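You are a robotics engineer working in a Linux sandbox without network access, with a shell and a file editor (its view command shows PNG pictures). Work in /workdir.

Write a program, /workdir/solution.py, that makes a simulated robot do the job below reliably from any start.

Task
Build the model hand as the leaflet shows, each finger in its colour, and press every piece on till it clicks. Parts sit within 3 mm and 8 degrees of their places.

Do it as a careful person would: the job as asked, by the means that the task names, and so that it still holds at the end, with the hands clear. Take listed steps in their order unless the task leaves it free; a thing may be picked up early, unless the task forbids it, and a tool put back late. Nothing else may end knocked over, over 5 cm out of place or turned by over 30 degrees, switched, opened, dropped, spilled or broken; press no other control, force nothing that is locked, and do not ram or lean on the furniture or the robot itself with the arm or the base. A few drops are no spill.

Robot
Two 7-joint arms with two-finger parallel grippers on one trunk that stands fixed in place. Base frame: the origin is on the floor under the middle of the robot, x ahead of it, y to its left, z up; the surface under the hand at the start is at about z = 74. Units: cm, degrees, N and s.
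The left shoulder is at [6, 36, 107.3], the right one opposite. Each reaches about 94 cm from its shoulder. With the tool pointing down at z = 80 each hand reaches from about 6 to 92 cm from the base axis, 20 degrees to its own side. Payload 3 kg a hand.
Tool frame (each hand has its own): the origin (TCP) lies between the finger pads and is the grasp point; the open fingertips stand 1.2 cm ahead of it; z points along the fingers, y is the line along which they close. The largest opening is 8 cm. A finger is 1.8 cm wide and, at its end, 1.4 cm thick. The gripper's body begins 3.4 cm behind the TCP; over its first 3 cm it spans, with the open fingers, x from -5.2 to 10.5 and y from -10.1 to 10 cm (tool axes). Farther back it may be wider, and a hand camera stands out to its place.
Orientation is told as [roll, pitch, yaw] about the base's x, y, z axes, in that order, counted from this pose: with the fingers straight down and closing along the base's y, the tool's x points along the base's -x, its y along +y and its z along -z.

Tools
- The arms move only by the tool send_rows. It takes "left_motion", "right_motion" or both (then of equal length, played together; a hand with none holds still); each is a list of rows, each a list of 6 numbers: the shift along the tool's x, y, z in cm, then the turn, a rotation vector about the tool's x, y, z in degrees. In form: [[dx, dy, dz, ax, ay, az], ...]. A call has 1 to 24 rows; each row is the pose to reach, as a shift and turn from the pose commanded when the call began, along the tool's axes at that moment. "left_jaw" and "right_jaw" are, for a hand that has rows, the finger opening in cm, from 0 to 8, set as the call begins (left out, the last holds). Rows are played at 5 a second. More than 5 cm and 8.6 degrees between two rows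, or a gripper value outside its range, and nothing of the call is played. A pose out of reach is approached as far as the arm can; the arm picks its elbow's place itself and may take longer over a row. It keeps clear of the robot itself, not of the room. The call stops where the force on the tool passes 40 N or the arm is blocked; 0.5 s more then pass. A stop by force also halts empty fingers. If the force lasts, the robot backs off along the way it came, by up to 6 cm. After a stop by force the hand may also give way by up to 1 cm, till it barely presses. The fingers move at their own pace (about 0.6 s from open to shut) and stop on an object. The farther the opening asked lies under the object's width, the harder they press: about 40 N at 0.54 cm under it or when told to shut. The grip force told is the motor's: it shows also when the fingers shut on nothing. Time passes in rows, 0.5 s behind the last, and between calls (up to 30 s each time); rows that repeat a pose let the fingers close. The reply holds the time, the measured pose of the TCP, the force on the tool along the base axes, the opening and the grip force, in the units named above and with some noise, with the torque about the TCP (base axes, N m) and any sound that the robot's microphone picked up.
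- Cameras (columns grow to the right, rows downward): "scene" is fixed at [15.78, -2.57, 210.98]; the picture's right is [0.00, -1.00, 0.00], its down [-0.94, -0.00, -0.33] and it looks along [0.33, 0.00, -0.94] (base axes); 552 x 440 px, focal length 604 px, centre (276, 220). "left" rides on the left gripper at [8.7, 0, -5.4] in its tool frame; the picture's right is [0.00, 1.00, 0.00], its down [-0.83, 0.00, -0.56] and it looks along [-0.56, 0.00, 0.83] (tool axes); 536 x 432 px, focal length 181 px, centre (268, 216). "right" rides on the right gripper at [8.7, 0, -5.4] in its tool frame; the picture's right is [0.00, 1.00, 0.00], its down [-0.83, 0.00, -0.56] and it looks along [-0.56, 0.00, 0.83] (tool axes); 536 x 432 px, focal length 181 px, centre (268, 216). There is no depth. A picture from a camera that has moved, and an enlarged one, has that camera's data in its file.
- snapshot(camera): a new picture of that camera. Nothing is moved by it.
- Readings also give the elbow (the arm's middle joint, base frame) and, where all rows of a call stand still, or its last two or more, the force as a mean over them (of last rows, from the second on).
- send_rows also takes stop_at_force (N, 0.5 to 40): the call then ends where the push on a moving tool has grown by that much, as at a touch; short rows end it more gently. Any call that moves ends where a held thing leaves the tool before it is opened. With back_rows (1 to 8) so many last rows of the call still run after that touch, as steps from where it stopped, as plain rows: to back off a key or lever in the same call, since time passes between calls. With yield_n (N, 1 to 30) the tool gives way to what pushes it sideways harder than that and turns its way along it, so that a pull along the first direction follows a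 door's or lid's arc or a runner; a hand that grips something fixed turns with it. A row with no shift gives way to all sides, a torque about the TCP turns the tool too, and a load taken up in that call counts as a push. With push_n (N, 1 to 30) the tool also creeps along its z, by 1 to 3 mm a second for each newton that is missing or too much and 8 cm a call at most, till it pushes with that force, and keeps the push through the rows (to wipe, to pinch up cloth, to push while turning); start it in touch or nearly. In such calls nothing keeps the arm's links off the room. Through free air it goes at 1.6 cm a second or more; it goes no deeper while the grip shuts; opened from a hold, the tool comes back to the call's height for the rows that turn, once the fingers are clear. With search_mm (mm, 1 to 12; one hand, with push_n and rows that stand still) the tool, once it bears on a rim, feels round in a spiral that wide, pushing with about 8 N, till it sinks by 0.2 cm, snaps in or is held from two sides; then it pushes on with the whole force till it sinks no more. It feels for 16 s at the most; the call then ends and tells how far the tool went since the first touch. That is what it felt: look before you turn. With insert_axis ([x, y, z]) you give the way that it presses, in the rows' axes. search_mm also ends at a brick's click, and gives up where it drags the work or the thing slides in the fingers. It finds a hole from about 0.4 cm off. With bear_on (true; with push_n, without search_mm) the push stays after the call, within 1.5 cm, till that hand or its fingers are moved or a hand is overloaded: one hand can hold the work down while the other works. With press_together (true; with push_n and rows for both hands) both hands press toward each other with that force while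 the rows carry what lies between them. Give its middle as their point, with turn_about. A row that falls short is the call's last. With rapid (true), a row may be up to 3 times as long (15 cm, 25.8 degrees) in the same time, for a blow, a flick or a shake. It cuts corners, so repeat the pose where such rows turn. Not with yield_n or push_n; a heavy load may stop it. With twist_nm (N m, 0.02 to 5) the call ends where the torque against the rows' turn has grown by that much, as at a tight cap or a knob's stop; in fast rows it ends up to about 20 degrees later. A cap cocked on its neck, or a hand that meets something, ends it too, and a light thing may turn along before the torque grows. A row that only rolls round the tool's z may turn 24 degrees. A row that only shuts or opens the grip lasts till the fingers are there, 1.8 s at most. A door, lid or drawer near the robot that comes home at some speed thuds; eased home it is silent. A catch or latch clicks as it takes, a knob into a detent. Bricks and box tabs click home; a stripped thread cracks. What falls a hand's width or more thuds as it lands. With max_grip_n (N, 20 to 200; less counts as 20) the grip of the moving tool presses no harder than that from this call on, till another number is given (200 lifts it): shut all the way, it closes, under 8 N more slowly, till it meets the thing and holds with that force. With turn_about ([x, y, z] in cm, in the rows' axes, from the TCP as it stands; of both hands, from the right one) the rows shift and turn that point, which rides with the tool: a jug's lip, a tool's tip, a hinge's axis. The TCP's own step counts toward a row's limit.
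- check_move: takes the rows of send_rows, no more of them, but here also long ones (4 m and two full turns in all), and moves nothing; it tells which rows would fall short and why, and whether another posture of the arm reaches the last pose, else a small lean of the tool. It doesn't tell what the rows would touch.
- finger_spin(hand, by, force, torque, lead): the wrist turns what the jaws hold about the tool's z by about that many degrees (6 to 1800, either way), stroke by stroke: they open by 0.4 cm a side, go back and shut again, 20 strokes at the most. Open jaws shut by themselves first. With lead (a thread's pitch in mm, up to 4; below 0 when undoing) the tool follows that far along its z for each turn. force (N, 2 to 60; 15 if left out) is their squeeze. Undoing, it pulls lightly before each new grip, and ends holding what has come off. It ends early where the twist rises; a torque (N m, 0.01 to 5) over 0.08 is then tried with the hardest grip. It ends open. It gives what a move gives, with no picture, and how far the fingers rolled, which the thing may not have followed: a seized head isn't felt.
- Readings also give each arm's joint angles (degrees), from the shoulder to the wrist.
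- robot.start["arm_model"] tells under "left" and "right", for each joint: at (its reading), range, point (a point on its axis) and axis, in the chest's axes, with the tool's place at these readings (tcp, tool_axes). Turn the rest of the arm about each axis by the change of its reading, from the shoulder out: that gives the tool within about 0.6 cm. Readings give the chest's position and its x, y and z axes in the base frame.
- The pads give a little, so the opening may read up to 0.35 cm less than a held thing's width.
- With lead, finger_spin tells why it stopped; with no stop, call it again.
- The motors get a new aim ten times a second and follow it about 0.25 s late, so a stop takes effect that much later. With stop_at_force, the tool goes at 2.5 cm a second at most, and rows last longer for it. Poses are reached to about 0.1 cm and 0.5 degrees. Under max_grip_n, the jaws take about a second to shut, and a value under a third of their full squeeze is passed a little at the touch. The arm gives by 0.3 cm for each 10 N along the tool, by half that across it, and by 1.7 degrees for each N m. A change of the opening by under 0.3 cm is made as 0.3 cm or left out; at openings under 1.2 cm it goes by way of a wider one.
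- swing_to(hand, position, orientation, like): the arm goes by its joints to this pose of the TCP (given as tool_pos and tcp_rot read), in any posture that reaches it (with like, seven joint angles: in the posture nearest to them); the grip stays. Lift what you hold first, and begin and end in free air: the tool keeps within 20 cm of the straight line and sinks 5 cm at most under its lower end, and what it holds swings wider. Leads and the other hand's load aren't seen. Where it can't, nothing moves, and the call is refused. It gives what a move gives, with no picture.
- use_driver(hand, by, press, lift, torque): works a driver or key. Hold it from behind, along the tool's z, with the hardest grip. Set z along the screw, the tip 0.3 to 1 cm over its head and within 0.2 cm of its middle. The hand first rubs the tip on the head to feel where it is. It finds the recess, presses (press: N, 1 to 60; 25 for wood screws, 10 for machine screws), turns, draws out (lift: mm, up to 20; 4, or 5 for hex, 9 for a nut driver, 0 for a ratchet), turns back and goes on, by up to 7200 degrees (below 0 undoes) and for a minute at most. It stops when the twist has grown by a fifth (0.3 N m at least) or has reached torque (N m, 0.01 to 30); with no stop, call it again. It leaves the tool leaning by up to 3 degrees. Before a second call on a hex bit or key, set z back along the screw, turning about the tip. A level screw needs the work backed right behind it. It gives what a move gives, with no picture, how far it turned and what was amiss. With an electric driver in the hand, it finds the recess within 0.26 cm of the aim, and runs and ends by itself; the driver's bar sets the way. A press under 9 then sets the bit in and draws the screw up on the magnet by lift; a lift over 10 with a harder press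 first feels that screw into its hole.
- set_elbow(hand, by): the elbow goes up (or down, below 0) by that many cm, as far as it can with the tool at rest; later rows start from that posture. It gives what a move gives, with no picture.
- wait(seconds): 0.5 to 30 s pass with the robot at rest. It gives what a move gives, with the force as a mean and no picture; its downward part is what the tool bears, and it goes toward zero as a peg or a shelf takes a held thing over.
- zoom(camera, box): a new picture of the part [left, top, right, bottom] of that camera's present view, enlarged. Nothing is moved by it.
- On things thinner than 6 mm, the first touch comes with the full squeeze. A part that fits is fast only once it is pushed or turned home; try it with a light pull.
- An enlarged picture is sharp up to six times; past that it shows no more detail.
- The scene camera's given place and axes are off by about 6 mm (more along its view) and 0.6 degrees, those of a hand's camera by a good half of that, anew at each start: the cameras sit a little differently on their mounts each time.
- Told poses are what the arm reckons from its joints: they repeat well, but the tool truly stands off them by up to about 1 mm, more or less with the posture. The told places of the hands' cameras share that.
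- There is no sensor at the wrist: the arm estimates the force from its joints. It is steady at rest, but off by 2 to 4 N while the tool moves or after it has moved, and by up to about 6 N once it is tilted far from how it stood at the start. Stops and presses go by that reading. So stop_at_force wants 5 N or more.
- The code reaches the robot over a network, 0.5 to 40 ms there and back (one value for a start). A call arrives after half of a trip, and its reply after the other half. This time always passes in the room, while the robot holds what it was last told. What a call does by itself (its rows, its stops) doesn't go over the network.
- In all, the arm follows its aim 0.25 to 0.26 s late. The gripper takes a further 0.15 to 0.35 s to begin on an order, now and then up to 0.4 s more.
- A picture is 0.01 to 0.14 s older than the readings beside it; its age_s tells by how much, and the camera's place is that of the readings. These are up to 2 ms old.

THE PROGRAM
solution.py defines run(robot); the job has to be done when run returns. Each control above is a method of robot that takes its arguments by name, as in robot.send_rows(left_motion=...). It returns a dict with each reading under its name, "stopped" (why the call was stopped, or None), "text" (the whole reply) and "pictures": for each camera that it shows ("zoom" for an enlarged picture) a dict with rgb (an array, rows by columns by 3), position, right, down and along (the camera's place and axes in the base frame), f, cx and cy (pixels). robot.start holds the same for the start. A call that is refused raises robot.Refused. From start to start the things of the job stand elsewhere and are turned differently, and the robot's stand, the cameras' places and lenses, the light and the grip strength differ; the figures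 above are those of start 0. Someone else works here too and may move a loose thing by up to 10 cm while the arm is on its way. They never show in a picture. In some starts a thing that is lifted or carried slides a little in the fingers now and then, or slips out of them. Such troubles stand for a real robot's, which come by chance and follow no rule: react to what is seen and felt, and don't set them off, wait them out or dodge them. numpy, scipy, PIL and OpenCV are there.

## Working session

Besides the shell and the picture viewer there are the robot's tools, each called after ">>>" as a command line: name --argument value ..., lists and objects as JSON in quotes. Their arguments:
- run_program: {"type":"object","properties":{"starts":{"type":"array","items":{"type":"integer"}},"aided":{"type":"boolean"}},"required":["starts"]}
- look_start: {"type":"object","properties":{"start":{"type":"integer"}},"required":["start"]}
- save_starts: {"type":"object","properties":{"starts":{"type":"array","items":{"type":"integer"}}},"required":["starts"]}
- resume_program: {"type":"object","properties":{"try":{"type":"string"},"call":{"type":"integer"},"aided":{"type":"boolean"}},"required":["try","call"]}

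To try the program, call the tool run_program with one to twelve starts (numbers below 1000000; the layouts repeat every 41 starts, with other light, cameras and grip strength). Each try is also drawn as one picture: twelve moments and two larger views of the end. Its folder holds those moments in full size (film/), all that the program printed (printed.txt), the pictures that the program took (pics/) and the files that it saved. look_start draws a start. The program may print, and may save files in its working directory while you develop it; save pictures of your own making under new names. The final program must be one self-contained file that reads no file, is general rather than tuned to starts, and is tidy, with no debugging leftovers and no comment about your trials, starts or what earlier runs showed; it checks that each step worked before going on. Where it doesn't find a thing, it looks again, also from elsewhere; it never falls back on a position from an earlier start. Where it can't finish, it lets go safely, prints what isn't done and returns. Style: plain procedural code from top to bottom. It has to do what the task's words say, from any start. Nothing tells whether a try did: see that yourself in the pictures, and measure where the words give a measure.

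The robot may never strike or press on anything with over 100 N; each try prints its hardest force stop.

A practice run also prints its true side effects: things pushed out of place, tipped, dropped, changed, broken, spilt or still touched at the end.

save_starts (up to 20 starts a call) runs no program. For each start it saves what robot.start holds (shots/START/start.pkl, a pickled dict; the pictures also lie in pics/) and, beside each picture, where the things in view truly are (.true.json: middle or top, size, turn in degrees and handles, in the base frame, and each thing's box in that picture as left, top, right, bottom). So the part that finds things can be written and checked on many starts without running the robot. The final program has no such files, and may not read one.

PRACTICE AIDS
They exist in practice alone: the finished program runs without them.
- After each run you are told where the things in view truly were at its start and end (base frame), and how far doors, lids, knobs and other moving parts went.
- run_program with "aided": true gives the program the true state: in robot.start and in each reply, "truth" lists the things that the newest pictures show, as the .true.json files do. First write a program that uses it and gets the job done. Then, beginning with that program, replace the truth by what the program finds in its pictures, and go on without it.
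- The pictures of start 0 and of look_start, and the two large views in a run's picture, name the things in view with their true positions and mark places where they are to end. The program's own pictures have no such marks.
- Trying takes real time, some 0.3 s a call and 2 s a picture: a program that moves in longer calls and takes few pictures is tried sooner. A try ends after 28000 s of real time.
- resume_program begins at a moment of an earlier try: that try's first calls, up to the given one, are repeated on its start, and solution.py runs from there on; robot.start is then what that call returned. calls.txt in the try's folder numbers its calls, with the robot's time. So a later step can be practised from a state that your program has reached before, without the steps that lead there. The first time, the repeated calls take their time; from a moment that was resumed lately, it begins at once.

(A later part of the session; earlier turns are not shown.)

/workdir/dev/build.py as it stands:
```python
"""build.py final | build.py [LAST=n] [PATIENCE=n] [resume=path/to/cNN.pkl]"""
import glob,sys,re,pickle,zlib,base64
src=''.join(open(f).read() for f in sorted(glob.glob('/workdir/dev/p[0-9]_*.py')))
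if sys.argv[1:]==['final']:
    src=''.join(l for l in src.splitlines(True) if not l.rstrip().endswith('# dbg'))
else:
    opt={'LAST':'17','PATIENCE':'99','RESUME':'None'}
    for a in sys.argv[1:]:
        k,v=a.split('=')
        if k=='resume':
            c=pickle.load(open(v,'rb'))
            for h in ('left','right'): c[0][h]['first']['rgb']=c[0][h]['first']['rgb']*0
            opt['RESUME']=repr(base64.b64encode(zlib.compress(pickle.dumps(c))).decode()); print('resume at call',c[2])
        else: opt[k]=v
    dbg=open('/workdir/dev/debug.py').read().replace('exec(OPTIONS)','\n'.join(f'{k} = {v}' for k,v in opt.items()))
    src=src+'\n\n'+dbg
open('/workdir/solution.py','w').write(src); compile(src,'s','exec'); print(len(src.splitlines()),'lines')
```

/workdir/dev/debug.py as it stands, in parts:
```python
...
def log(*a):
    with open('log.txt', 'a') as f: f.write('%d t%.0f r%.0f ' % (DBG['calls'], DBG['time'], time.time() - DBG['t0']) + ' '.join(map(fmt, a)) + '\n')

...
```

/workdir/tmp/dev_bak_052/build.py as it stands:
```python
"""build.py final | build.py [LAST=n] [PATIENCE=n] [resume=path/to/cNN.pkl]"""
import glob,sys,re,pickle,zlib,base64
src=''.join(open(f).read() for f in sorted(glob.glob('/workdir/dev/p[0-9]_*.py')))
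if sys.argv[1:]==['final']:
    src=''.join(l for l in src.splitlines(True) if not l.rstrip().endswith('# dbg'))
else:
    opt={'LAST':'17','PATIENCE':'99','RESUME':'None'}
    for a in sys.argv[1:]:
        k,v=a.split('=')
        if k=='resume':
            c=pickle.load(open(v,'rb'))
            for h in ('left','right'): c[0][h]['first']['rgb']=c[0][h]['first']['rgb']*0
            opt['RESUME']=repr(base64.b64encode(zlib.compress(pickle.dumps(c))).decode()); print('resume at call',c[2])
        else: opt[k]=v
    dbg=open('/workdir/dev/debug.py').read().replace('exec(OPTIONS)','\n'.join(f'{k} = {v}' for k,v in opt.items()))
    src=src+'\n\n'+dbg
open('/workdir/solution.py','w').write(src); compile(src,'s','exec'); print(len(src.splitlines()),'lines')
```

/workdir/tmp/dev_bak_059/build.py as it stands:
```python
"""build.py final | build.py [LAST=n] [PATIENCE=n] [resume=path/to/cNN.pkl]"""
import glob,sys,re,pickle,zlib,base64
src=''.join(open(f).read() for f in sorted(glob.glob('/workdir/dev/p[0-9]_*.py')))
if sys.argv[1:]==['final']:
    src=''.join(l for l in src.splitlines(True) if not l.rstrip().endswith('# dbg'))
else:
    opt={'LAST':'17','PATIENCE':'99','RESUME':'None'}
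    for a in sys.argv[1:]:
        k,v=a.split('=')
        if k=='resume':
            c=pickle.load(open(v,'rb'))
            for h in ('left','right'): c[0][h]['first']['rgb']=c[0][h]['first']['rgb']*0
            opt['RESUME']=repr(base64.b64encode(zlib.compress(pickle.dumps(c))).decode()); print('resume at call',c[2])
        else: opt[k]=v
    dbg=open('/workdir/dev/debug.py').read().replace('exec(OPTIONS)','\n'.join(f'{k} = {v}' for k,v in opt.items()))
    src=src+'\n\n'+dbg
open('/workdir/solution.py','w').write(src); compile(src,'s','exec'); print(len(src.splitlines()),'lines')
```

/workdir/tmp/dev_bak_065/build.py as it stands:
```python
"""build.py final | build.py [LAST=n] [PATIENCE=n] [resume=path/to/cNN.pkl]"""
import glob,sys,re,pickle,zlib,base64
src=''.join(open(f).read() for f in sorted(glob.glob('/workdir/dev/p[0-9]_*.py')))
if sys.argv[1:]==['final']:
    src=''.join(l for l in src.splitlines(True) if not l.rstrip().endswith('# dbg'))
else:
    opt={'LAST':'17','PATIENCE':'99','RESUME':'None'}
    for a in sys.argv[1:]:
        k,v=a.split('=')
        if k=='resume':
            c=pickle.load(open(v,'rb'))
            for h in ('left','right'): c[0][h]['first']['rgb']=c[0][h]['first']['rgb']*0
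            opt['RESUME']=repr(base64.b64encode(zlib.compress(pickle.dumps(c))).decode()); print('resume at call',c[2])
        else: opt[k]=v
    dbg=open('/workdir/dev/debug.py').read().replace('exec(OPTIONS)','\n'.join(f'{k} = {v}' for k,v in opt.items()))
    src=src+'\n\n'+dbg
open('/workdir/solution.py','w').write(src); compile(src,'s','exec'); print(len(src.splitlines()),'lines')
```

```bash
cd /workdir; python dev/build.py final; diff solution.py tmp/solution_065.py; python -m py_compile solution.py && awk 'length>120' solution.py | wc -l; grep -c "dbg\|log(" solution.py; cp solution.py tmp/solution_067.py
```

```text
2023 lines
848,849d847
<     # The robot places the elbow itself: the more the upper arm is twisted, the more room that gets to the wall.
<     leftmost = max(limbs[:, 1].max(), limbs[0, 1] + abs(joints[2]) / 7)
851c849,850
<                job['edges']['left'] - leftmost - 1, cdist(job[OTHER[hand]]['resting'], limbs).min() - 6) - 7.5
---
>                job['edges']['left'] - limbs[:, 1].max() - 1,
>                cdist(job[OTHER[hand]]['resting'], limbs).min() - 6) - 7.5
0
1
```

```bash
cd /workdir; grep -n "dbg\|log(" solution.py
```

```text
246:    colour = np.log(cv2.GaussianBlur(picture['rgb'].astype(np.float32), (0, 0), 0.8) + 6)
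```

>>> run_program --starts '[863,864,866,870,875,876,879,880,883,887,896,901]' --aided false

```text
start 863: the program ran to its end; ended at 978 s after 704 calls; force stops 0; side effects: none; picture: runs/067_start863/film.png
truly, at the start (base frame, cm): wrist stand middle [57.8, -9.4, 77.8], turned 136.0 degrees; printed palm middle [72.2, -41.7, 75.2], turned -82.0 degrees; red knuckle joint middle [81.9, -7.5, 75.0], turned -62.0 degrees; red finger tip middle [78.3, 23.0, 74.9], turned 164.0 degrees; orange knuckle joint middle [54.4, 8.8, 74.9], turned 147.0 degrees; orange finger joint middle [83.0, -22.5, 74.9], turned 106.0 degrees; orange finger tip middle [66.7, 28.1, 74.8], turned 159.0 degrees; yellow knuckle joint middle [60.4, -34.2, 75.8], turned -25.0 degrees; yellow finger joint middle [57.1, 2.6, 74.9], turned -175.0 degrees; yellow finger tip middle [74.0, -26.9, 74.8], turned 5.0 degrees; green knuckle joint middle [79.1, -15.1, 74.9], turned 110.0 degrees; green finger joint middle [75.1, -1.4, 74.9], turned -78.0 degrees; green finger tip middle [80.0, 14.2, 74.8], turned -21.0 degrees; blue knuckle joint middle [75.4, -21.8, 74.9], turned 140.0 degrees; blue finger joint middle [59.1, -42.2, 74.8], turned 109.0 degrees; blue finger tip middle [69.1, -10.0, 74.7], turned 154.0 degrees
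truly, at the end (base frame, cm): wrist stand middle [48.0, -10.0, 77.8], turned 0.0 degrees; printed palm middle [46.3, -10.0, 85.0], turned 0.0 degrees; red knuckle joint middle [41.2, -10.0, 85.8], turned 76.0 degrees; red finger tip middle [41.3, -10.0, 88.3], turned 55.0 degrees; orange knuckle joint middle [44.6, -10.0, 90.8], turned -66.0 degrees; orange finger joint middle [44.6, -10.0, 93.7], turned -86.0 degrees; orange finger tip middle [44.6, -10.0, 95.6], turned 90.0 degrees; yellow knuckle joint middle [46.9, -10.0, 91.3], turned -87.0 degrees; yellow finger joint middle [46.9, -10.0, 94.6], turned -83.0 degrees; yellow finger tip middle [46.9, -10.0, 96.7], turned -93.0 degrees; green knuckle joint middle [49.2, -10.0, 90.8], turned -87.0 degrees; green finger joint middle [49.2, -10.0, 93.9], turned -81.0 degrees; green finger tip middle [49.2, -10.0, 95.8], turned -92.0 degrees; blue knuckle joint middle [51.5, -10.0, 89.8], turned -87.0 degrees; blue finger joint middle [51.5, -10.0, 92.3], turned -89.0 degrees; blue finger tip middle [51.5, -10.0, 93.9], turned -87.0 degrees
orange knuckle: the fingers shut without it
The model hand is built.

start 864: the program ran to its end; ended at 1186 s after 841 calls; force stops 1, the hardest at 40 N; side effects: none; picture: runs/067_start864/film.png
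truly, at the start (base frame, cm): wrist stand middle [71.6, -4.3, 77.8], turned 162.0 degrees; printed palm middle [75.1, -19.7, 75.8], turned 86.0 degrees; red knuckle joint middle [55.7, 12.1, 75.0], turned 6.0 degrees; red finger tip middle [79.5, 6.8, 74.9], turned -20.0 degrees; orange knuckle joint middle [81.7, 21.0, 74.9], turned 38.0 degrees; orange finger joint middle [56.4, -26.0, 74.9], turned -150.0 degrees; orange finger tip middle [61.9, 33.2, 74.8], turned 99.0 degrees; yellow knuckle joint middle [80.7, -36.7, 74.9], turned 124.0 degrees; yellow finger joint middle [59.5, 23.0, 74.9], turned -70.0 degrees; yellow finger tip middle [52.8, -20.7, 74.8], turned -16.0 degrees; green knuckle joint middle [54.0, -3.5, 74.9], turned 5.0 degrees; green finger joint middle [57.1, 5.6, 74.9], turned -45.0 degrees; green finger tip middle [58.2, -11.9, 74.8], turned -78.0 degrees; blue knuckle joint middle [64.2, -29.3, 75.8], turned -140.0 degrees; blue finger joint middle [74.2, -24.3, 74.8], turned 6.0 degrees; blue finger tip middle [73.2, 15.0, 75.6], turned 20.0 degrees
truly, at the end (base frame, cm): wrist stand middle [45.9, 10.1, 77.8], turned -1.0 degrees; printed palm middle [44.2, 10.2, 85.0], turned -1.0 degrees; red knuckle joint middle [39.2, 10.2, 85.8], turned 126.0 degrees; red finger tip middle [39.2, 10.2, 88.3], turned 86.0 degrees; orange knuckle joint middle [42.5, 10.2, 90.8], turned -89.0 degrees; orange finger joint middle [42.5, 10.2, 93.7], turned 80.0 degrees; orange finger tip middle [42.5, 10.1, 95.6], turned -117.0 degrees; yellow knuckle joint middle [44.8, 10.2, 91.3], turned -95.0 degrees; yellow finger joint middle [44.8, 10.2, 94.6], turned -92.0 degrees; yellow finger tip middle [44.8, 10.2, 96.7], turned -94.0 degrees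; green knuckle joint middle [47.1, 10.1, 90.8], turned -95.0 degrees; green finger joint middle [47.1, 10.2, 93.9], turned -91.0 degrees; green finger tip middle [47.1, 10.2, 95.8], turned -93.0 degrees; blue knuckle joint middle [49.4, 10.1, 89.8], turned -92.0 degrees; blue finger joint middle [49.4, 10.1, 92.3], turned -105.0 degrees; blue finger tip middle [49.4, 10.1, 93.9], turned -88.0 degrees
palm: the fingers met something on the way down
The model hand is built.

start 866: the program ran to its end; ended at 1003 s after 735 calls; force stops 0; side effects: none; picture: runs/067_start866/film.png
truly, at the start (base frame, cm): wrist stand middle [65.3, -9.2, 77.8], turned -92.0 degrees; printed palm middle [83.6, -43.2, 75.2], turned -161.0 degrees; red knuckle joint middle [60.9, 12.3, 75.1], turned -146.0 degrees; red finger tip middle [77.9, 1.0, 74.9], turned 172.0 degrees; orange knuckle joint middle [45.7, 19.6, 74.9], turned -168.0 degrees; orange finger joint middle [60.3, -21.8, 74.9], turned -9.0 degrees; orange finger tip middle [74.0, -20.4, 74.8], turned -18.0 degrees; yellow knuckle joint middle [63.3, -28.5, 75.8], turned -113.0 degrees; yellow finger joint middle [72.8, -12.6, 74.9], turned -153.0 degrees; yellow finger tip middle [78.2, -10.1, 74.8], turned -140.0 degrees; green knuckle joint middle [53.7, -28.5, 74.9], turned 45.0 degrees; green finger joint middle [55.9, -13.8, 74.9], turned 128.0 degrees; green finger tip middle [80.8, -14.5, 74.8], turned 138.0 degrees; blue knuckle joint middle [61.2, -38.6, 74.9], turned 30.0 degrees; blue finger joint middle [57.7, 2.0, 74.8], turned -113.0 degrees; blue finger tip middle [73.2, 28.3, 74.7], turned 33.0 degrees
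truly, at the end (base frame, cm): wrist stand middle [47.6, -0.1, 77.8], turned 0.0 degrees; printed palm middle [45.9, -0.1, 85.0], turned 0.0 degrees; red knuckle joint middle [40.9, -0.2, 85.8], turned 49.0 degrees; red finger tip middle [40.9, -0.2, 88.3], turned 87.0 degrees; orange knuckle joint middle [44.2, -0.1, 90.8], turned -86.0 degrees; orange finger joint middle [44.2, -0.1, 93.7], turned 96.0 degrees; orange finger tip middle [44.2, -0.1, 95.6], turned 89.0 degrees; yellow knuckle joint middle [46.5, -0.1, 91.3], turned -89.0 degrees; yellow finger joint middle [46.5, -0.1, 94.6], turned -87.0 degrees; yellow finger tip middle [46.5, -0.1, 96.7], turned -89.0 degrees; green knuckle joint middle [48.8, -0.1, 90.8], turned -91.0 degrees; green finger joint middle [48.8, -0.1, 93.9], turned -91.0 degrees; green finger tip middle [48.8, -0.1, 95.8], turned -88.0 degrees; blue knuckle joint middle [51.1, -0.1, 89.8], turned -56.0 degrees; blue finger joint middle [51.1, -0.1, 92.3], turned -89.0 degrees; blue finger tip middle [51.2, -0.1, 93.9], turned 56.0 degrees
The model hand is built.

start 870: the program ran to its end; ended at 1068 s after 782 calls; force stops 0; side effects: none; picture: runs/067_start870/film.png
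truly, at the start (base frame, cm): wrist stand middle [54.8, -14.0, 77.8], turned 88.0 degrees; printed palm middle [81.0, -42.9, 75.2], turned -62.0 degrees; red knuckle joint middle [80.6, -7.9, 75.0], turned 98.0 degrees; red finger tip middle [57.8, 7.7, 74.9], turned 47.0 degrees; orange knuckle joint middle [74.5, 14.5, 75.8], turned 167.0 degrees; orange finger joint middle [72.8, -20.3, 74.9], turned -16.0 degrees; orange finger tip middle [59.0, 10.9, 74.8], turned 155.0 degrees; yellow knuckle joint middle [57.0, -26.8, 74.9], turned -122.0 degrees; yellow finger joint middle [79.2, -2.7, 74.9], turned -97.0 degrees; yellow finger tip middle [80.0, -14.0, 74.8], turned -66.0 degrees; green knuckle joint middle [91.2, -29.1, 74.9], turned 60.0 degrees; green finger joint middle [79.1, 14.7, 75.1], turned -98.0 degrees; green finger tip middle [56.1, -1.8, 74.8], turned 67.0 degrees; blue knuckle joint middle [74.5, -28.8, 74.9], turned 142.0 degrees; blue finger joint middle [68.7, -19.1, 74.8], turned -154.0 degrees; blue finger tip middle [71.6, -3.3, 74.7], turned 73.0 degrees
truly, at the end (base frame, cm): wrist stand middle [48.0, -10.2, 77.8], turned 0.0 degrees; printed palm middle [46.3, -10.2, 85.0], turned 0.0 degrees; red knuckle joint middle [41.2, -10.2, 85.8], turned 78.0 degrees; red finger tip middle [41.2, -10.2, 88.3], turned -88.0 degrees; orange knuckle joint middle [44.5, -10.2, 90.8], turned -63.0 degrees; orange finger joint middle [44.5, -10.2, 93.7], turned -56.0 degrees; orange finger tip middle [44.5, -10.2, 95.6], turned 100.0 degrees; yellow knuckle joint middle [46.8, -10.2, 91.3], turned -89.0 degrees; yellow finger joint middle [46.9, -10.2, 94.6], turned -83.0 degrees; yellow finger tip middle [46.9, -10.2, 96.7], turned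 -88.0 degrees; green knuckle joint middle [49.1, -10.2, 90.8], turned -92.0 degrees; green finger joint middle [49.2, -10.2, 93.9], turned -150.0 degrees; green finger tip middle [49.2, -10.2, 95.8], turned -93.0 degrees; blue knuckle joint middle [51.4, -10.3, 89.8], turned -92.0 degrees; blue finger joint middle [51.5, -10.3, 92.3], turned -85.0 degrees; blue finger tip middle [51.5, -10.3, 93.9], turned -98.0 degrees
orange middle: it is not where it was seen
The model hand is built.

start 875: the program ran to its end; ended at 1065 s after 743 calls; force stops 0; side effects: none; picture: runs/067_start875/film.png
truly, at the start (base frame, cm): wrist stand middle [70.8, -9.4, 77.8], turned 75.0 degrees; printed palm middle [53.6, -34.4, 75.2], turned 70.0 degrees; red knuckle joint middle [64.8, 6.0, 75.0], turned 114.0 degrees; red finger tip middle [84.7, 0.3, 74.9], turned -88.0 degrees; orange knuckle joint middle [57.4, 4.0, 74.9], turned 125.0 degrees; orange finger joint middle [83.8, -5.1, 74.9], turned -159.0 degrees; orange finger tip middle [71.6, -21.3, 74.8], turned -170.0 degrees; yellow knuckle joint middle [84.4, -18.3, 74.9], turned 0.0 degrees; yellow finger joint middle [60.2, -3.4, 74.9], turned 70.0 degrees; yellow finger tip middle [78.2, -44.9, 74.8], turned 45.0 degrees; green knuckle joint middle [73.7, -27.3, 75.8], turned -5.0 degrees; green finger joint middle [59.8, -7.4, 74.9], turned 172.0 degrees; green finger tip middle [77.4, 16.3, 75.7], turned -98.0 degrees; blue knuckle joint middle [91.7, -21.4, 74.9], turned 152.0 degrees; blue finger joint middle [63.8, -22.4, 74.8], turned 64.0 degrees; blue finger tip middle [80.9, 11.4, 75.6], turned 63.0 degrees
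truly, at the end (base frame, cm): wrist stand middle [49.8, -10.0, 77.8], turned 0.0 degrees; printed palm middle [48.1, -10.0, 85.0], turned 0.0 degrees; red knuckle joint middle [43.0, -10.0, 85.8], turned 94.0 degrees; red finger tip middle [43.0, -10.0, 88.3], turned -99.0 degrees; orange knuckle joint middle [46.4, -9.9, 90.8], turned -81.0 degrees; orange finger joint middle [46.4, -9.9, 93.7], turned -47.0 degrees; orange finger tip middle [46.4, -9.9, 95.6], turned -87.0 degrees; yellow knuckle joint middle [48.7, -9.9, 91.3], turned -88.0 degrees; yellow finger joint middle [48.7, -9.9, 94.6], turned -75.0 degrees; yellow finger tip middle [48.7, -9.9, 96.7], turned -90.0 degrees; green knuckle joint middle [51.0, -9.9, 90.8], turned -90.0 degrees; green finger joint middle [51.0, -9.9, 93.9], turned -50.0 degrees; green finger tip middle [51.0, -9.9, 95.8], turned -71.0 degrees; blue knuckle joint middle [53.3, -10.0, 89.8], turned -90.0 degrees; blue finger joint middle [53.3, -9.9, 92.3], turned -84.0 degrees; blue finger tip middle [53.3, -9.9, 93.9], turned -74.0 degrees
The model hand is built.

start 876: the program ran to its end; ended at 978 s after 659 calls; force stops 0; side effects: none; picture: runs/067_start876/film.png
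truly, at the start (base frame, cm): wrist stand middle [52.7, 3.0, 77.8], turned -118.0 degrees; printed palm middle [68.6, -7.7, 75.2], turned -111.0 degrees; red knuckle joint middle [53.5, -12.2, 75.0], turned 73.0 degrees; red finger tip middle [73.5, 23.5, 75.8], turned -134.0 degrees; orange knuckle joint middle [60.5, 23.8, 74.9], turned 115.0 degrees; orange finger joint middle [62.6, -23.2, 74.9], turned 154.0 degrees; orange finger tip middle [74.7, 29.2, 74.8], turned 93.0 degrees; yellow knuckle joint middle [76.7, -46.8, 74.9], turned -16.0 degrees; yellow finger joint middle [67.9, 21.3, 75.8], turned 43.0 degrees; yellow finger tip middle [62.3, -17.5, 74.8], turned -107.0 degrees; green knuckle joint middle [76.1, -2.8, 74.9], turned -4.0 degrees; green finger joint middle [83.0, -9.8, 74.9], turned -144.0 degrees; green finger tip middle [44.8, 17.7, 74.8], turned 122.0 degrees; blue knuckle joint middle [61.4, -10.8, 74.9], turned -16.0 degrees; blue finger joint middle [72.3, -21.0, 74.8], turned -55.0 degrees; blue finger tip middle [52.8, 14.8, 74.7], turned 42.0 degrees
truly, at the end (base frame, cm): wrist stand middle [47.9, 2.0, 77.8], turned -1.0 degrees; printed palm middle [46.2, 2.0, 85.0], turned 0.0 degrees; red knuckle joint middle [41.1, 2.0, 85.8], turned 82.0 degrees; red finger tip middle [41.1, 2.0, 88.3], turned 90.0 degrees; orange knuckle joint middle [44.4, 2.0, 90.8], turned -65.0 degrees; orange finger joint middle [44.4, 2.0, 93.7], turned -98.0 degrees; orange finger tip middle [44.4, 2.0, 95.6], turned 118.0 degrees; yellow knuckle joint middle [46.7, 2.1, 91.3], turned -87.0 degrees; yellow finger joint middle [46.7, 2.1, 94.6], turned -87.0 degrees; yellow finger tip middle [46.7, 2.1, 96.7], turned -90.0 degrees; green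 knuckle joint middle [49.0, 2.0, 90.8], turned -92.0 degrees; green finger joint middle [49.0, 2.1, 93.9], turned -91.0 degrees; green finger tip middle [49.0, 2.1, 95.8], turned -88.0 degrees; blue knuckle joint middle [51.3, 2.0, 89.8], turned -104.0 degrees; blue finger joint middle [51.3, 2.0, 92.3], turned -88.0 degrees; blue finger tip middle [51.3, 2.0, 93.9], turned -88.0 degrees
The model hand is built.

start 879: the program ran to its end; ended at 1547 s after 1081 calls; force stops 0; side effects: none; picture: runs/067_start879/film.png
truly, at the start (base frame, cm): wrist stand middle [56.6, -16.4, 77.8], turned 156.0 degrees; printed palm middle [81.5, -28.3, 79.3], turned -90.0 degrees; red knuckle joint middle [60.1, 22.5, 75.0], turned 34.0 degrees; red finger tip middle [77.7, 20.1, 75.8], turned 24.0 degrees; orange knuckle joint middle [52.9, 25.7, 74.9], turned -171.0 degrees; orange finger joint middle [84.7, -38.1, 74.9], turned 29.0 degrees; orange finger tip middle [76.2, 4.5, 75.0], turned 68.0 degrees; yellow knuckle joint middle [50.8, -35.8, 74.9], turned -104.0 degrees; yellow finger joint middle [83.4, 6.9, 74.9], turned 124.0 degrees; yellow finger tip middle [74.8, -20.2, 74.8], turned 89.0 degrees; green knuckle joint middle [78.3, -12.3, 74.9], turned -59.0 degrees; green finger joint middle [64.1, 29.4, 74.9], turned -94.0 degrees; green finger tip middle [76.0, -4.3, 74.8], turned -159.0 degrees; blue knuckle joint middle [77.5, -38.2, 74.9], turned -27.0 degrees; blue finger joint middle [82.2, -19.1, 74.8], turned 99.0 degrees; blue finger tip middle [59.6, 13.4, 74.7], turned -20.0 degrees
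truly, at the end (base frame, cm): wrist stand middle [48.0, -0.2, 77.8], turned 0.0 degrees; printed palm middle [46.3, -0.2, 85.0], turned 0.0 degrees; red knuckle joint middle [41.2, -0.2, 85.8], turned 90.0 degrees; red finger tip middle [41.2, -0.2, 88.3], turned -162.0 degrees; orange knuckle joint middle [44.6, -0.2, 90.8], turned 130.0 degrees; orange finger joint middle [44.6, -0.2, 93.7], turned -54.0 degrees; orange finger tip middle [44.6, -0.2, 95.6], turned 121.0 degrees; yellow knuckle joint middle [46.9, -0.2, 91.3], turned -90.0 degrees; yellow finger joint middle [46.9, -0.2, 94.6], turned -89.0 degrees; yellow finger tip middle [46.9, -0.2, 96.7], turned -86.0 degrees; green knuckle joint middle [49.2, -0.2, 90.8], turned -87.0 degrees; green finger joint middle [49.2, -0.3, 93.9], turned -93.0 degrees; green finger tip middle [49.2, -0.3, 95.8], turned -91.0 degrees; blue knuckle joint middle [51.5, -0.2, 89.8], turned 160.0 degrees; blue finger joint middle [51.5, -0.3, 92.3], turned -93.0 degrees; blue finger tip middle [51.5, -0.3, 93.9], turned -82.0 degrees
red tip: it slipped out of the fingers
orange knuckle: it slipped out of the fingers
blue knuckle: it slipped out of the fingers
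orange tip: it slipped out of the fingers
orange tip: it slipped out of the fingers
orange tip: it is not where it was seen
The model hand is built.

start 880: the program ran to its end; ended at 1242 s after 856 calls; force stops 0; side effects: none; picture: runs/067_start880/film.png
truly, at the start (base frame, cm): wrist stand middle [68.2, -8.0, 77.8], turned -18.0 degrees; printed palm middle [81.4, -6.9, 75.2], turned -101.0 degrees; red knuckle joint middle [55.5, -4.9, 75.0], turned 131.0 degrees; red finger tip middle [60.1, 7.7, 74.9], turned -85.0 degrees; orange knuckle joint middle [81.8, 12.4, 74.9], turned 171.0 degrees; orange finger joint middle [82.6, -39.3, 74.9], turned 162.0 degrees; orange finger tip middle [66.5, 31.2, 74.8], turned 9.0 degrees; yellow knuckle joint middle [64.5, -26.9, 75.8], turned 23.0 degrees; yellow finger joint middle [59.0, 15.8, 74.9], turned 145.0 degrees; yellow finger tip middle [73.7, -21.8, 74.8], turned 154.0 degrees; green knuckle joint middle [47.0, -15.9, 74.9], turned 8.0 degrees; green finger joint middle [70.7, 26.2, 74.9], turned 2.0 degrees; green finger tip middle [49.1, 4.6, 74.8], turned 24.0 degrees; blue knuckle joint middle [58.8, -42.8, 74.9], turned -30.0 degrees; blue finger joint middle [60.7, 3.9, 74.8], turned 54.0 degrees; blue finger tip middle [53.1, -16.1, 74.7], turned -166.0 degrees
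truly, at the end (base frame, cm): wrist stand middle [45.1, -4.1, 77.8], turned 0.0 degrees; printed palm middle [43.4, -4.2, 85.0], turned 0.0 degrees; red knuckle joint middle [38.3, -4.2, 85.8], turned 85.0 degrees; red finger tip middle [38.4, -4.2, 88.3], turned 73.0 degrees; orange knuckle joint middle [41.7, -4.2, 90.8], turned -43.0 degrees; orange finger joint middle [41.7, -4.2, 93.7], turned 58.0 degrees; orange finger tip middle [41.7, -4.1, 95.6], turned 119.0 degrees; yellow knuckle joint middle [44.0, -4.2, 91.3], turned -95.0 degrees; yellow finger joint middle [44.0, -4.2, 94.6], turned -82.0 degrees; yellow finger tip middle [44.0, -4.2, 96.7], turned -72.0 degrees; green knuckle joint middle [46.3, -4.1, 90.8], turned -90.0 degrees; green finger joint middle [46.3, -4.1, 93.9], turned -83.0 degrees; green finger tip middle [46.3, -4.1, 95.8], turned 126.0 degrees; blue knuckle joint middle [48.6, -4.1, 89.8], turned -78.0 degrees; blue finger joint middle [48.6, -4.1, 92.3], turned -87.0 degrees; blue finger tip middle [48.6, -4.1, 93.9], turned -93.0 degrees
green tip: it slipped out of the fingers
The model hand is built.

start 883: the program ran to its end; ended at 986 s after 709 calls; force stops 0; side effects: none; picture: runs/067_start883/film.png
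truly, at the start (base frame, cm): wrist stand middle [68.2, -10.8, 77.8], turned -93.0 degrees; printed palm middle [84.9, -22.8, 78.7], turned -5.0 degrees; red knuckle joint middle [57.9, -14.0, 75.0], turned -88.0 degrees; red finger tip middle [76.3, 26.6, 74.9], turned 55.0 degrees; orange knuckle joint middle [57.2, 7.2, 74.9], turned 43.0 degrees; orange finger joint middle [60.7, -31.1, 75.8], turned 30.0 degrees; orange finger tip middle [79.6, 2.7, 74.8], turned 106.0 degrees; yellow knuckle joint middle [71.2, -37.7, 74.9], turned 120.0 degrees; yellow finger joint middle [81.9, -5.7, 74.9], turned -3.0 degrees; yellow finger tip middle [73.8, -23.9, 74.8], turned -33.0 degrees; green knuckle joint middle [58.4, -46.0, 75.0], turned -88.0 degrees; green finger joint middle [63.5, 29.2, 74.9], turned 128.0 degrees; green finger tip middle [79.2, 19.0, 74.8], turned -2.0 degrees; blue knuckle joint middle [79.3, -42.2, 74.9], turned -53.0 degrees; blue finger joint middle [77.5, -18.0, 74.8], turned -121.0 degrees; blue finger tip middle [78.6, 8.5, 74.7], turned 87.0 degrees
truly, at the end (base frame, cm): wrist stand middle [48.1, -4.1, 77.8], turned 0.0 degrees; printed palm middle [46.4, -4.1, 85.0], turned 0.0 degrees; red knuckle joint middle [41.3, -4.1, 85.8], turned 91.0 degrees; red finger tip middle [41.2, -4.1, 88.3], turned 92.0 degrees; orange knuckle joint middle [44.6, -4.1, 90.8], turned -83.0 degrees; orange finger joint middle [44.7, -4.1, 93.7], turned -87.0 degrees; orange finger tip middle [44.7, -4.1, 95.6], turned 114.0 degrees; yellow knuckle joint middle [46.9, -4.0, 91.3], turned -91.0 degrees; yellow finger joint middle [47.0, -4.0, 94.6], turned -119.0 degrees; yellow finger tip middle [47.0, -4.0, 96.7], turned -87.0 degrees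; green knuckle joint middle [49.2, -4.1, 90.8], turned -53.0 degrees; green finger joint middle [49.3, -4.1, 93.9], turned -88.0 degrees; green finger tip middle [49.3, -4.1, 95.8], turned -89.0 degrees; blue knuckle joint middle [51.5, -4.0, 89.8], turned -89.0 degrees; blue finger joint middle [51.5, -4.0, 92.3], turned -92.0 degrees; blue finger tip middle [51.6, -4.0, 93.9], turned -91.0 degrees
The model hand is built.

start 887: the program ran to its end; ended at 1011 s after 714 calls; force stops 0; side effects: none; picture: runs/067_start887/film.png
truly, at the start (base frame, cm): wrist stand middle [45.2, 13.7, 77.8], turned -96.0 degrees; printed palm middle [78.5, -33.2, 75.2], turned -107.0 degrees; red knuckle joint middle [77.6, 7.5, 75.0], turned 158.0 degrees; red finger tip middle [71.5, 36.5, 74.9], turned -131.0 degrees; orange knuckle joint middle [76.7, 23.6, 74.9], turned -28.0 degrees; orange finger joint middle [69.7, 3.2, 74.9], turned 106.0 degrees; orange finger tip middle [73.3, 33.1, 74.8], turned 54.0 degrees; yellow knuckle joint middle [40.8, -25.8, 74.9], turned -25.0 degrees; yellow finger joint middle [52.9, -4.1, 74.9], turned 134.0 degrees; yellow finger tip middle [66.5, -18.0, 75.7], turned -12.0 degrees; green knuckle joint middle [65.9, -36.9, 74.9], turned -176.0 degrees; green finger joint middle [51.5, 31.4, 74.9], turned -74.0 degrees; green finger tip middle [57.6, 13.8, 75.7], turned -164.0 degrees; blue knuckle joint middle [50.2, -14.8, 74.9], turned -122.0 degrees; blue finger joint middle [54.4, -11.4, 74.8], turned -114.0 degrees; blue finger tip middle [73.6, 16.0, 74.7], turned 19.0 degrees
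truly, at the end (base frame, cm): wrist stand middle [42.8, 9.9, 77.8], turned 1.0 degrees; printed palm middle [41.1, 9.9, 85.0], turned 1.0 degrees; red knuckle joint middle [36.0, 9.9, 85.8], turned 76.0 degrees; red finger tip middle [36.0, 9.9, 88.3], turned 94.0 degrees; orange knuckle joint middle [39.3, 9.9, 90.8], turned -86.0 degrees; orange finger joint middle [39.3, 9.9, 93.7], turned 130.0 degrees; orange finger tip middle [39.3, 9.8, 95.6], turned -79.0 degrees; yellow knuckle joint middle [41.6, 9.9, 91.3], turned -105.0 degrees; yellow finger joint middle [41.6, 9.9, 94.6], turned -108.0 degrees; yellow finger tip middle [41.6, 9.9, 96.7], turned 59.0 degrees; green knuckle joint middle [43.9, 9.9, 90.8], turned -107.0 degrees; green finger joint middle [43.9, 9.9, 93.9], turned -90.0 degrees; green finger tip middle [43.9, 9.9, 95.8], turned -92.0 degrees; blue knuckle joint middle [46.2, 10.0, 89.8], turned -98.0 degrees; blue finger joint middle [46.2, 10.0, 92.3], turned -105.0 degrees; blue finger tip middle [46.2, 10.0, 93.9], turned -88.0 degrees
yellow tip: it slipped out of the fingers
The model hand is built.

start 896: the program ran to its end; ended at 1009 s after 750 calls; force stops 0; side effects: none; picture: runs/067_start896/film.png
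truly, at the start (base frame, cm): wrist stand middle [63.3, 1.4, 77.8], turned -172.0 degrees; printed palm middle [81.6, -31.8, 75.2], turned 39.0 degrees; red knuckle joint middle [57.0, 15.0, 75.0], turned 64.0 degrees; red finger tip middle [79.0, 29.1, 74.9], turned -132.0 degrees; orange knuckle joint middle [49.2, 30.1, 74.9], turned 130.0 degrees; orange finger joint middle [65.1, -30.3, 74.9], turned 138.0 degrees; orange finger tip middle [50.1, 23.5, 74.8], turned 167.0 degrees; yellow knuckle joint middle [78.9, 2.4, 74.9], turned -76.0 degrees; yellow finger joint middle [68.4, 46.0, 74.9], turned 150.0 degrees; yellow finger tip middle [79.6, -4.3, 74.8], turned -107.0 degrees; green knuckle joint middle [49.3, -10.9, 74.9], turned 91.0 degrees; green finger joint middle [58.5, 21.4, 74.9], turned -164.0 degrees; green finger tip middle [81.2, 20.3, 74.8], turned 62.0 degrees; blue knuckle joint middle [75.1, -15.6, 74.9], turned 163.0 degrees; blue finger joint middle [75.0, -2.0, 74.8], turned -110.0 degrees; blue finger tip middle [71.4, 34.8, 75.6], turned -93.0 degrees
truly, at the end (base frame, cm): wrist stand middle [48.1, 1.9, 77.8], turned 0.0 degrees; printed palm middle [46.4, 1.9, 85.0], turned 0.0 degrees; red knuckle joint middle [41.3, 1.9, 85.8], turned 95.0 degrees; red finger tip middle [41.3, 1.9, 88.3], turned 53.0 degrees; orange knuckle joint middle [44.6, 1.9, 90.8], turned -87.0 degrees; orange finger joint middle [44.6, 1.9, 93.7], turned -94.0 degrees; orange finger tip middle [44.7, 1.8, 95.6], turned -112.0 degrees; yellow knuckle joint middle [47.0, 1.9, 91.3], turned -93.0 degrees; yellow finger joint middle [47.0, 1.9, 94.6], turned -96.0 degrees; yellow finger tip middle [47.0, 1.9, 96.7], turned -90.0 degrees; green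 knuckle joint middle [49.2, 1.9, 90.8], turned -90.0 degrees; green finger joint middle [49.3, 1.9, 93.9], turned 141.0 degrees; green finger tip middle [49.3, 1.9, 95.8], turned -93.0 degrees; blue knuckle joint middle [51.5, 1.9, 89.8], turned -105.0 degrees; blue finger joint middle [51.6, 1.9, 92.3], turned -96.0 degrees; blue finger tip middle [51.6, 1.9, 93.9], turned 92.0 degrees
green middle: it slipped out of the fingers
blue tip: it slipped out of the fingers
The model hand is built.

start 901: the program ran to its end; ended at 968 s after 676 calls; force stops 0; side effects: none; picture: runs/067_start901/film.png
truly, at the start (base frame, cm): wrist stand middle [65.5, -10.0, 77.8], turned -90.0 degrees; printed palm middle [62.6, -51.2, 75.2], turned -154.0 degrees; red knuckle joint middle [54.2, 2.2, 75.0], turned 119.0 degrees; red finger tip middle [71.5, 21.5, 75.8], turned -77.0 degrees; orange knuckle joint middle [53.9, 14.5, 74.9], turned -76.0 degrees; orange finger joint middle [56.3, -35.3, 74.9], turned 178.0 degrees; orange finger tip middle [82.3, 4.1, 74.8], turned -179.0 degrees; yellow knuckle joint middle [79.8, -11.6, 74.9], turned -89.0 degrees; yellow finger joint middle [68.5, 25.0, 75.8], turned 43.0 degrees; yellow finger tip middle [55.4, -14.2, 74.8], turned -163.0 degrees; green knuckle joint middle [81.3, -39.0, 74.9], turned -78.0 degrees; green finger joint middle [73.1, -4.7, 74.9], turned 71.0 degrees; green finger tip middle [58.4, 3.6, 74.8], turned 111.0 degrees; blue knuckle joint middle [56.1, -23.4, 74.9], turned -70.0 degrees; blue finger joint middle [56.9, -44.8, 74.8], turned 96.0 degrees; blue finger tip middle [80.4, -4.0, 74.7], turned 10.0 degrees
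truly, at the end (base frame, cm): wrist stand middle [48.3, -6.1, 77.8], turned 0.0 degrees; printed palm middle [46.6, -6.1, 85.0], turned -1.0 degrees; red knuckle joint middle [41.5, -6.0, 85.8], turned 93.0 degrees; red finger tip middle [41.5, -6.0, 88.3], turned 55.0 degrees; orange knuckle joint middle [44.8, -6.1, 90.8], turned -62.0 degrees; orange finger joint middle [44.8, -6.1, 93.7], turned -87.0 degrees; orange finger tip middle [44.8, -6.1, 95.6], turned 132.0 degrees; yellow knuckle joint middle [47.1, -6.0, 91.3], turned -92.0 degrees; yellow finger joint middle [47.1, -6.0, 94.6], turned 17.0 degrees; yellow finger tip middle [47.2, -6.0, 96.7], turned -92.0 degrees; green knuckle joint middle [49.4, -6.1, 90.8], turned -92.0 degrees; green finger joint middle [49.4, -6.1, 93.9], turned -89.0 degrees; green finger tip middle [49.4, -6.1, 95.8], turned -86.0 degrees; blue knuckle joint middle [51.7, -6.1, 89.8], turned -89.0 degrees; blue finger joint middle [51.7, -6.1, 92.3], turned -88.0 degrees; blue finger tip middle [51.8, -6.1, 93.9], turned -120.0 degrees
The model hand is built.
```

```bash
cd /workdir; cmp solution.py tmp/solution_067.py && echo same; cmp solution.py runs/067_start864/solution.py && echo ran; sed -n '40,110p' runs/067_start864/calls.txt | tr '\n' ';'; ls runs/067_start864/film; ls runs/067_start864/pics | head -130 | grep png | tr '\n' ' '
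```

```text
same
ran
40 58.3 s check_move;41 63.5 s send_rows;42 64.4 s send_rows;43 65.4 s send_rows;44 67.9 s send_rows;45 69.0 s send_rows;46 70.1 s send_rows;47 80.5 s check_move;48 81.5 s send_rows;49 84.6 s send_rows;50 85.7 s send_rows;51 85.7 s zoom;52 85.8 s check_move;53 86.9 s send_rows;54 86.9 s zoom;55 88.4 s send_rows;56 88.4 s check_move;57 89.5 s send_rows;58 92.4 s send_rows;59 93.5 s send_rows;60 93.6 s check_move;61 96.1 s send_rows;62 96.2 s check_move;63 99.3 s send_rows;64 99.3 s snapshot;65 99.3 s zoom;66 99.3 s zoom;67 99.4 s check_move;68 101.1 s send_rows;69 101.1 s snapshot;70 101.1 s zoom;71 101.2 s zoom;72 101.2 s check_move;73 104.8 s send_rows;74 104.8 s check_move;75 107.9 s send_rows;76 109.6 s send_rows;77 109.6 s snapshot;78 109.6 s zoom;79 109.6 s zoom;80 109.7 s check_move;81 111.4 s send_rows;82 111.4 s snapshot;83 111.4 s zoom;84 111.5 s zoom;85 122.4 s check_move;86 124.1 s send_rows;87 124.2 s zoom;88 124.2 s check_move;89 125.5 s send_rows;90 125.5 s zoom;91 127.8 s send_rows;92 127.8 s check_move;93 129.2 s send_rows;94 130.1 s send_rows;95 131.9 s send_rows;96 133.3 s send_rows;97 134.4 s send_rows;98 134.5 s check_move;99 138.0 s send_rows;100 138.0 s check_move;101 141.2 s send_rows;102 141.2 s snapshot;103 141.2 s zoom;104 141.2 s zoom;105 141.3 s check_move;106 143.4 s send_rows;107 143.4 s snapshot;108 143.4 s zoom;109 143.5 s zoom;110 143.6 s check_move;00_0s.png
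01_56s.png
02_99s.png
03_147s.png
04_220s.png
05_308s.png
06_385s.png
07_533s.png
08_729s.png
09_902s.png
10_1059s.png
11_1186s.png
000_left.png 000_right.png 000_scene.png 007_left.png 008_zoom.png 009_zoom.png 012_left.png 013_zoom.png 014_zoom.png 020_right.png 021_zoom.png 022_zoom.png 026_right.png 027_zoom.png 028_zoom.png 032_zoom.png 035_zoom.png 061_zoom.png 064_zoom.png 076_left.png 077_zoom.png 078_zoom.png 081_left.png 082_zoom.png 083_zoom.png 090_right.png 091_zoom.png 092_zoom.png 096_right.png 097_zoom.png 098_zoom.png 102_zoom.png 105_zoom.png 119_left.png 120_zoom.png 121_zoom.png 124_left.png 125_zoom.png 126_zoom.png 133_right.png 134_zoom.png 135_zoom.png 138_right.png 139_zoom.png 140_zoom.png 144_zoom.png 147_zoom.png 161_left.png 162_zoom.png 163_zoom.png 166_left.png 167_zoom.png 168_zoom.png 175_right.png 176_zoom.png 177_zoom.png 180_right.png 181_zoom.png 182_zoom.png 186_zoom.png 189_zoom.png 222_zoom.png 227_zoom.png 244_zoom.png 247_zoom.png 
```

View /workdir/runs/067_start864/film.png

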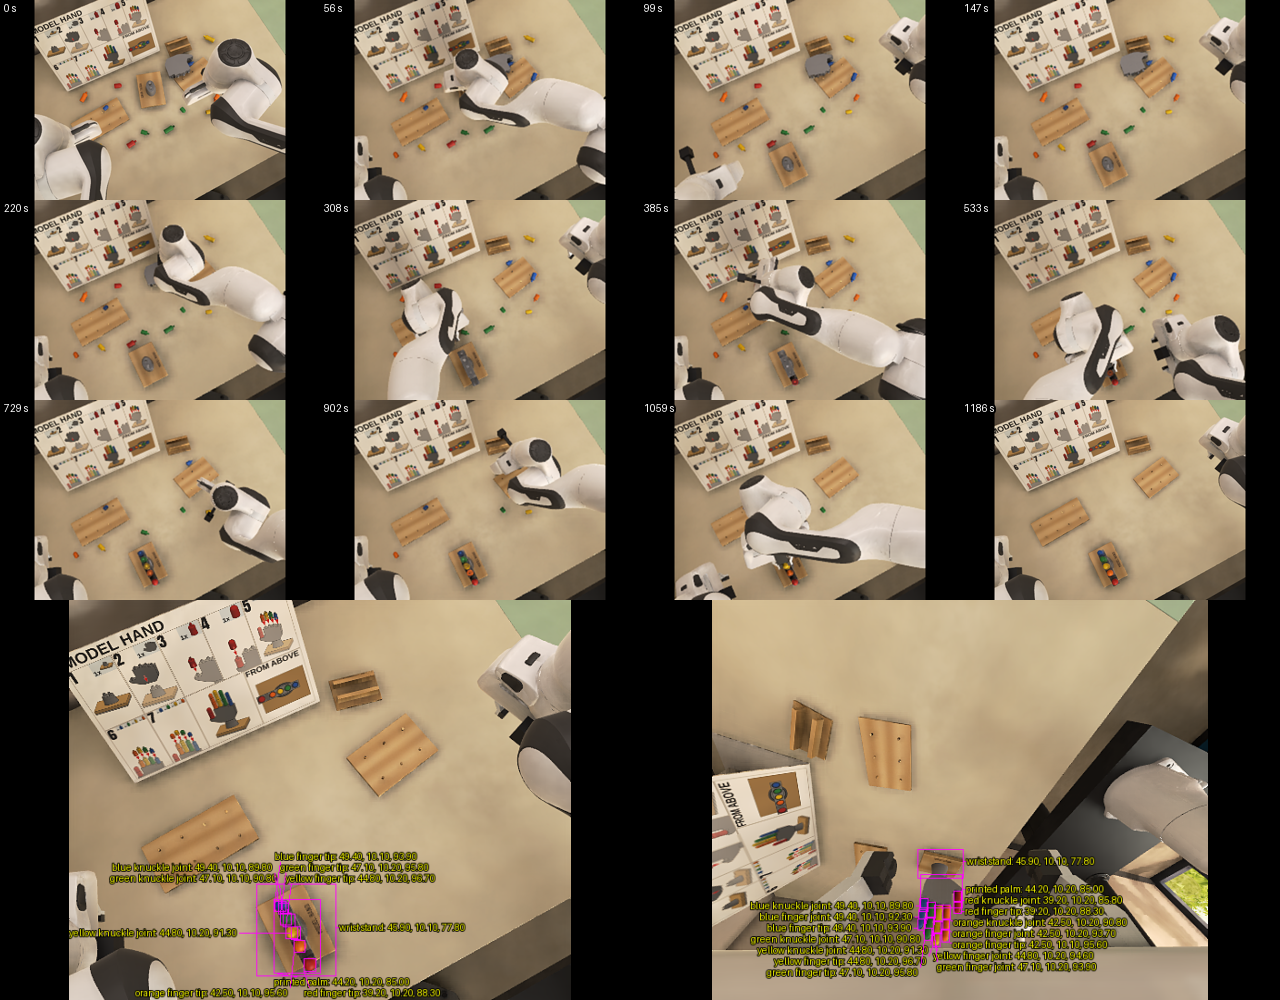

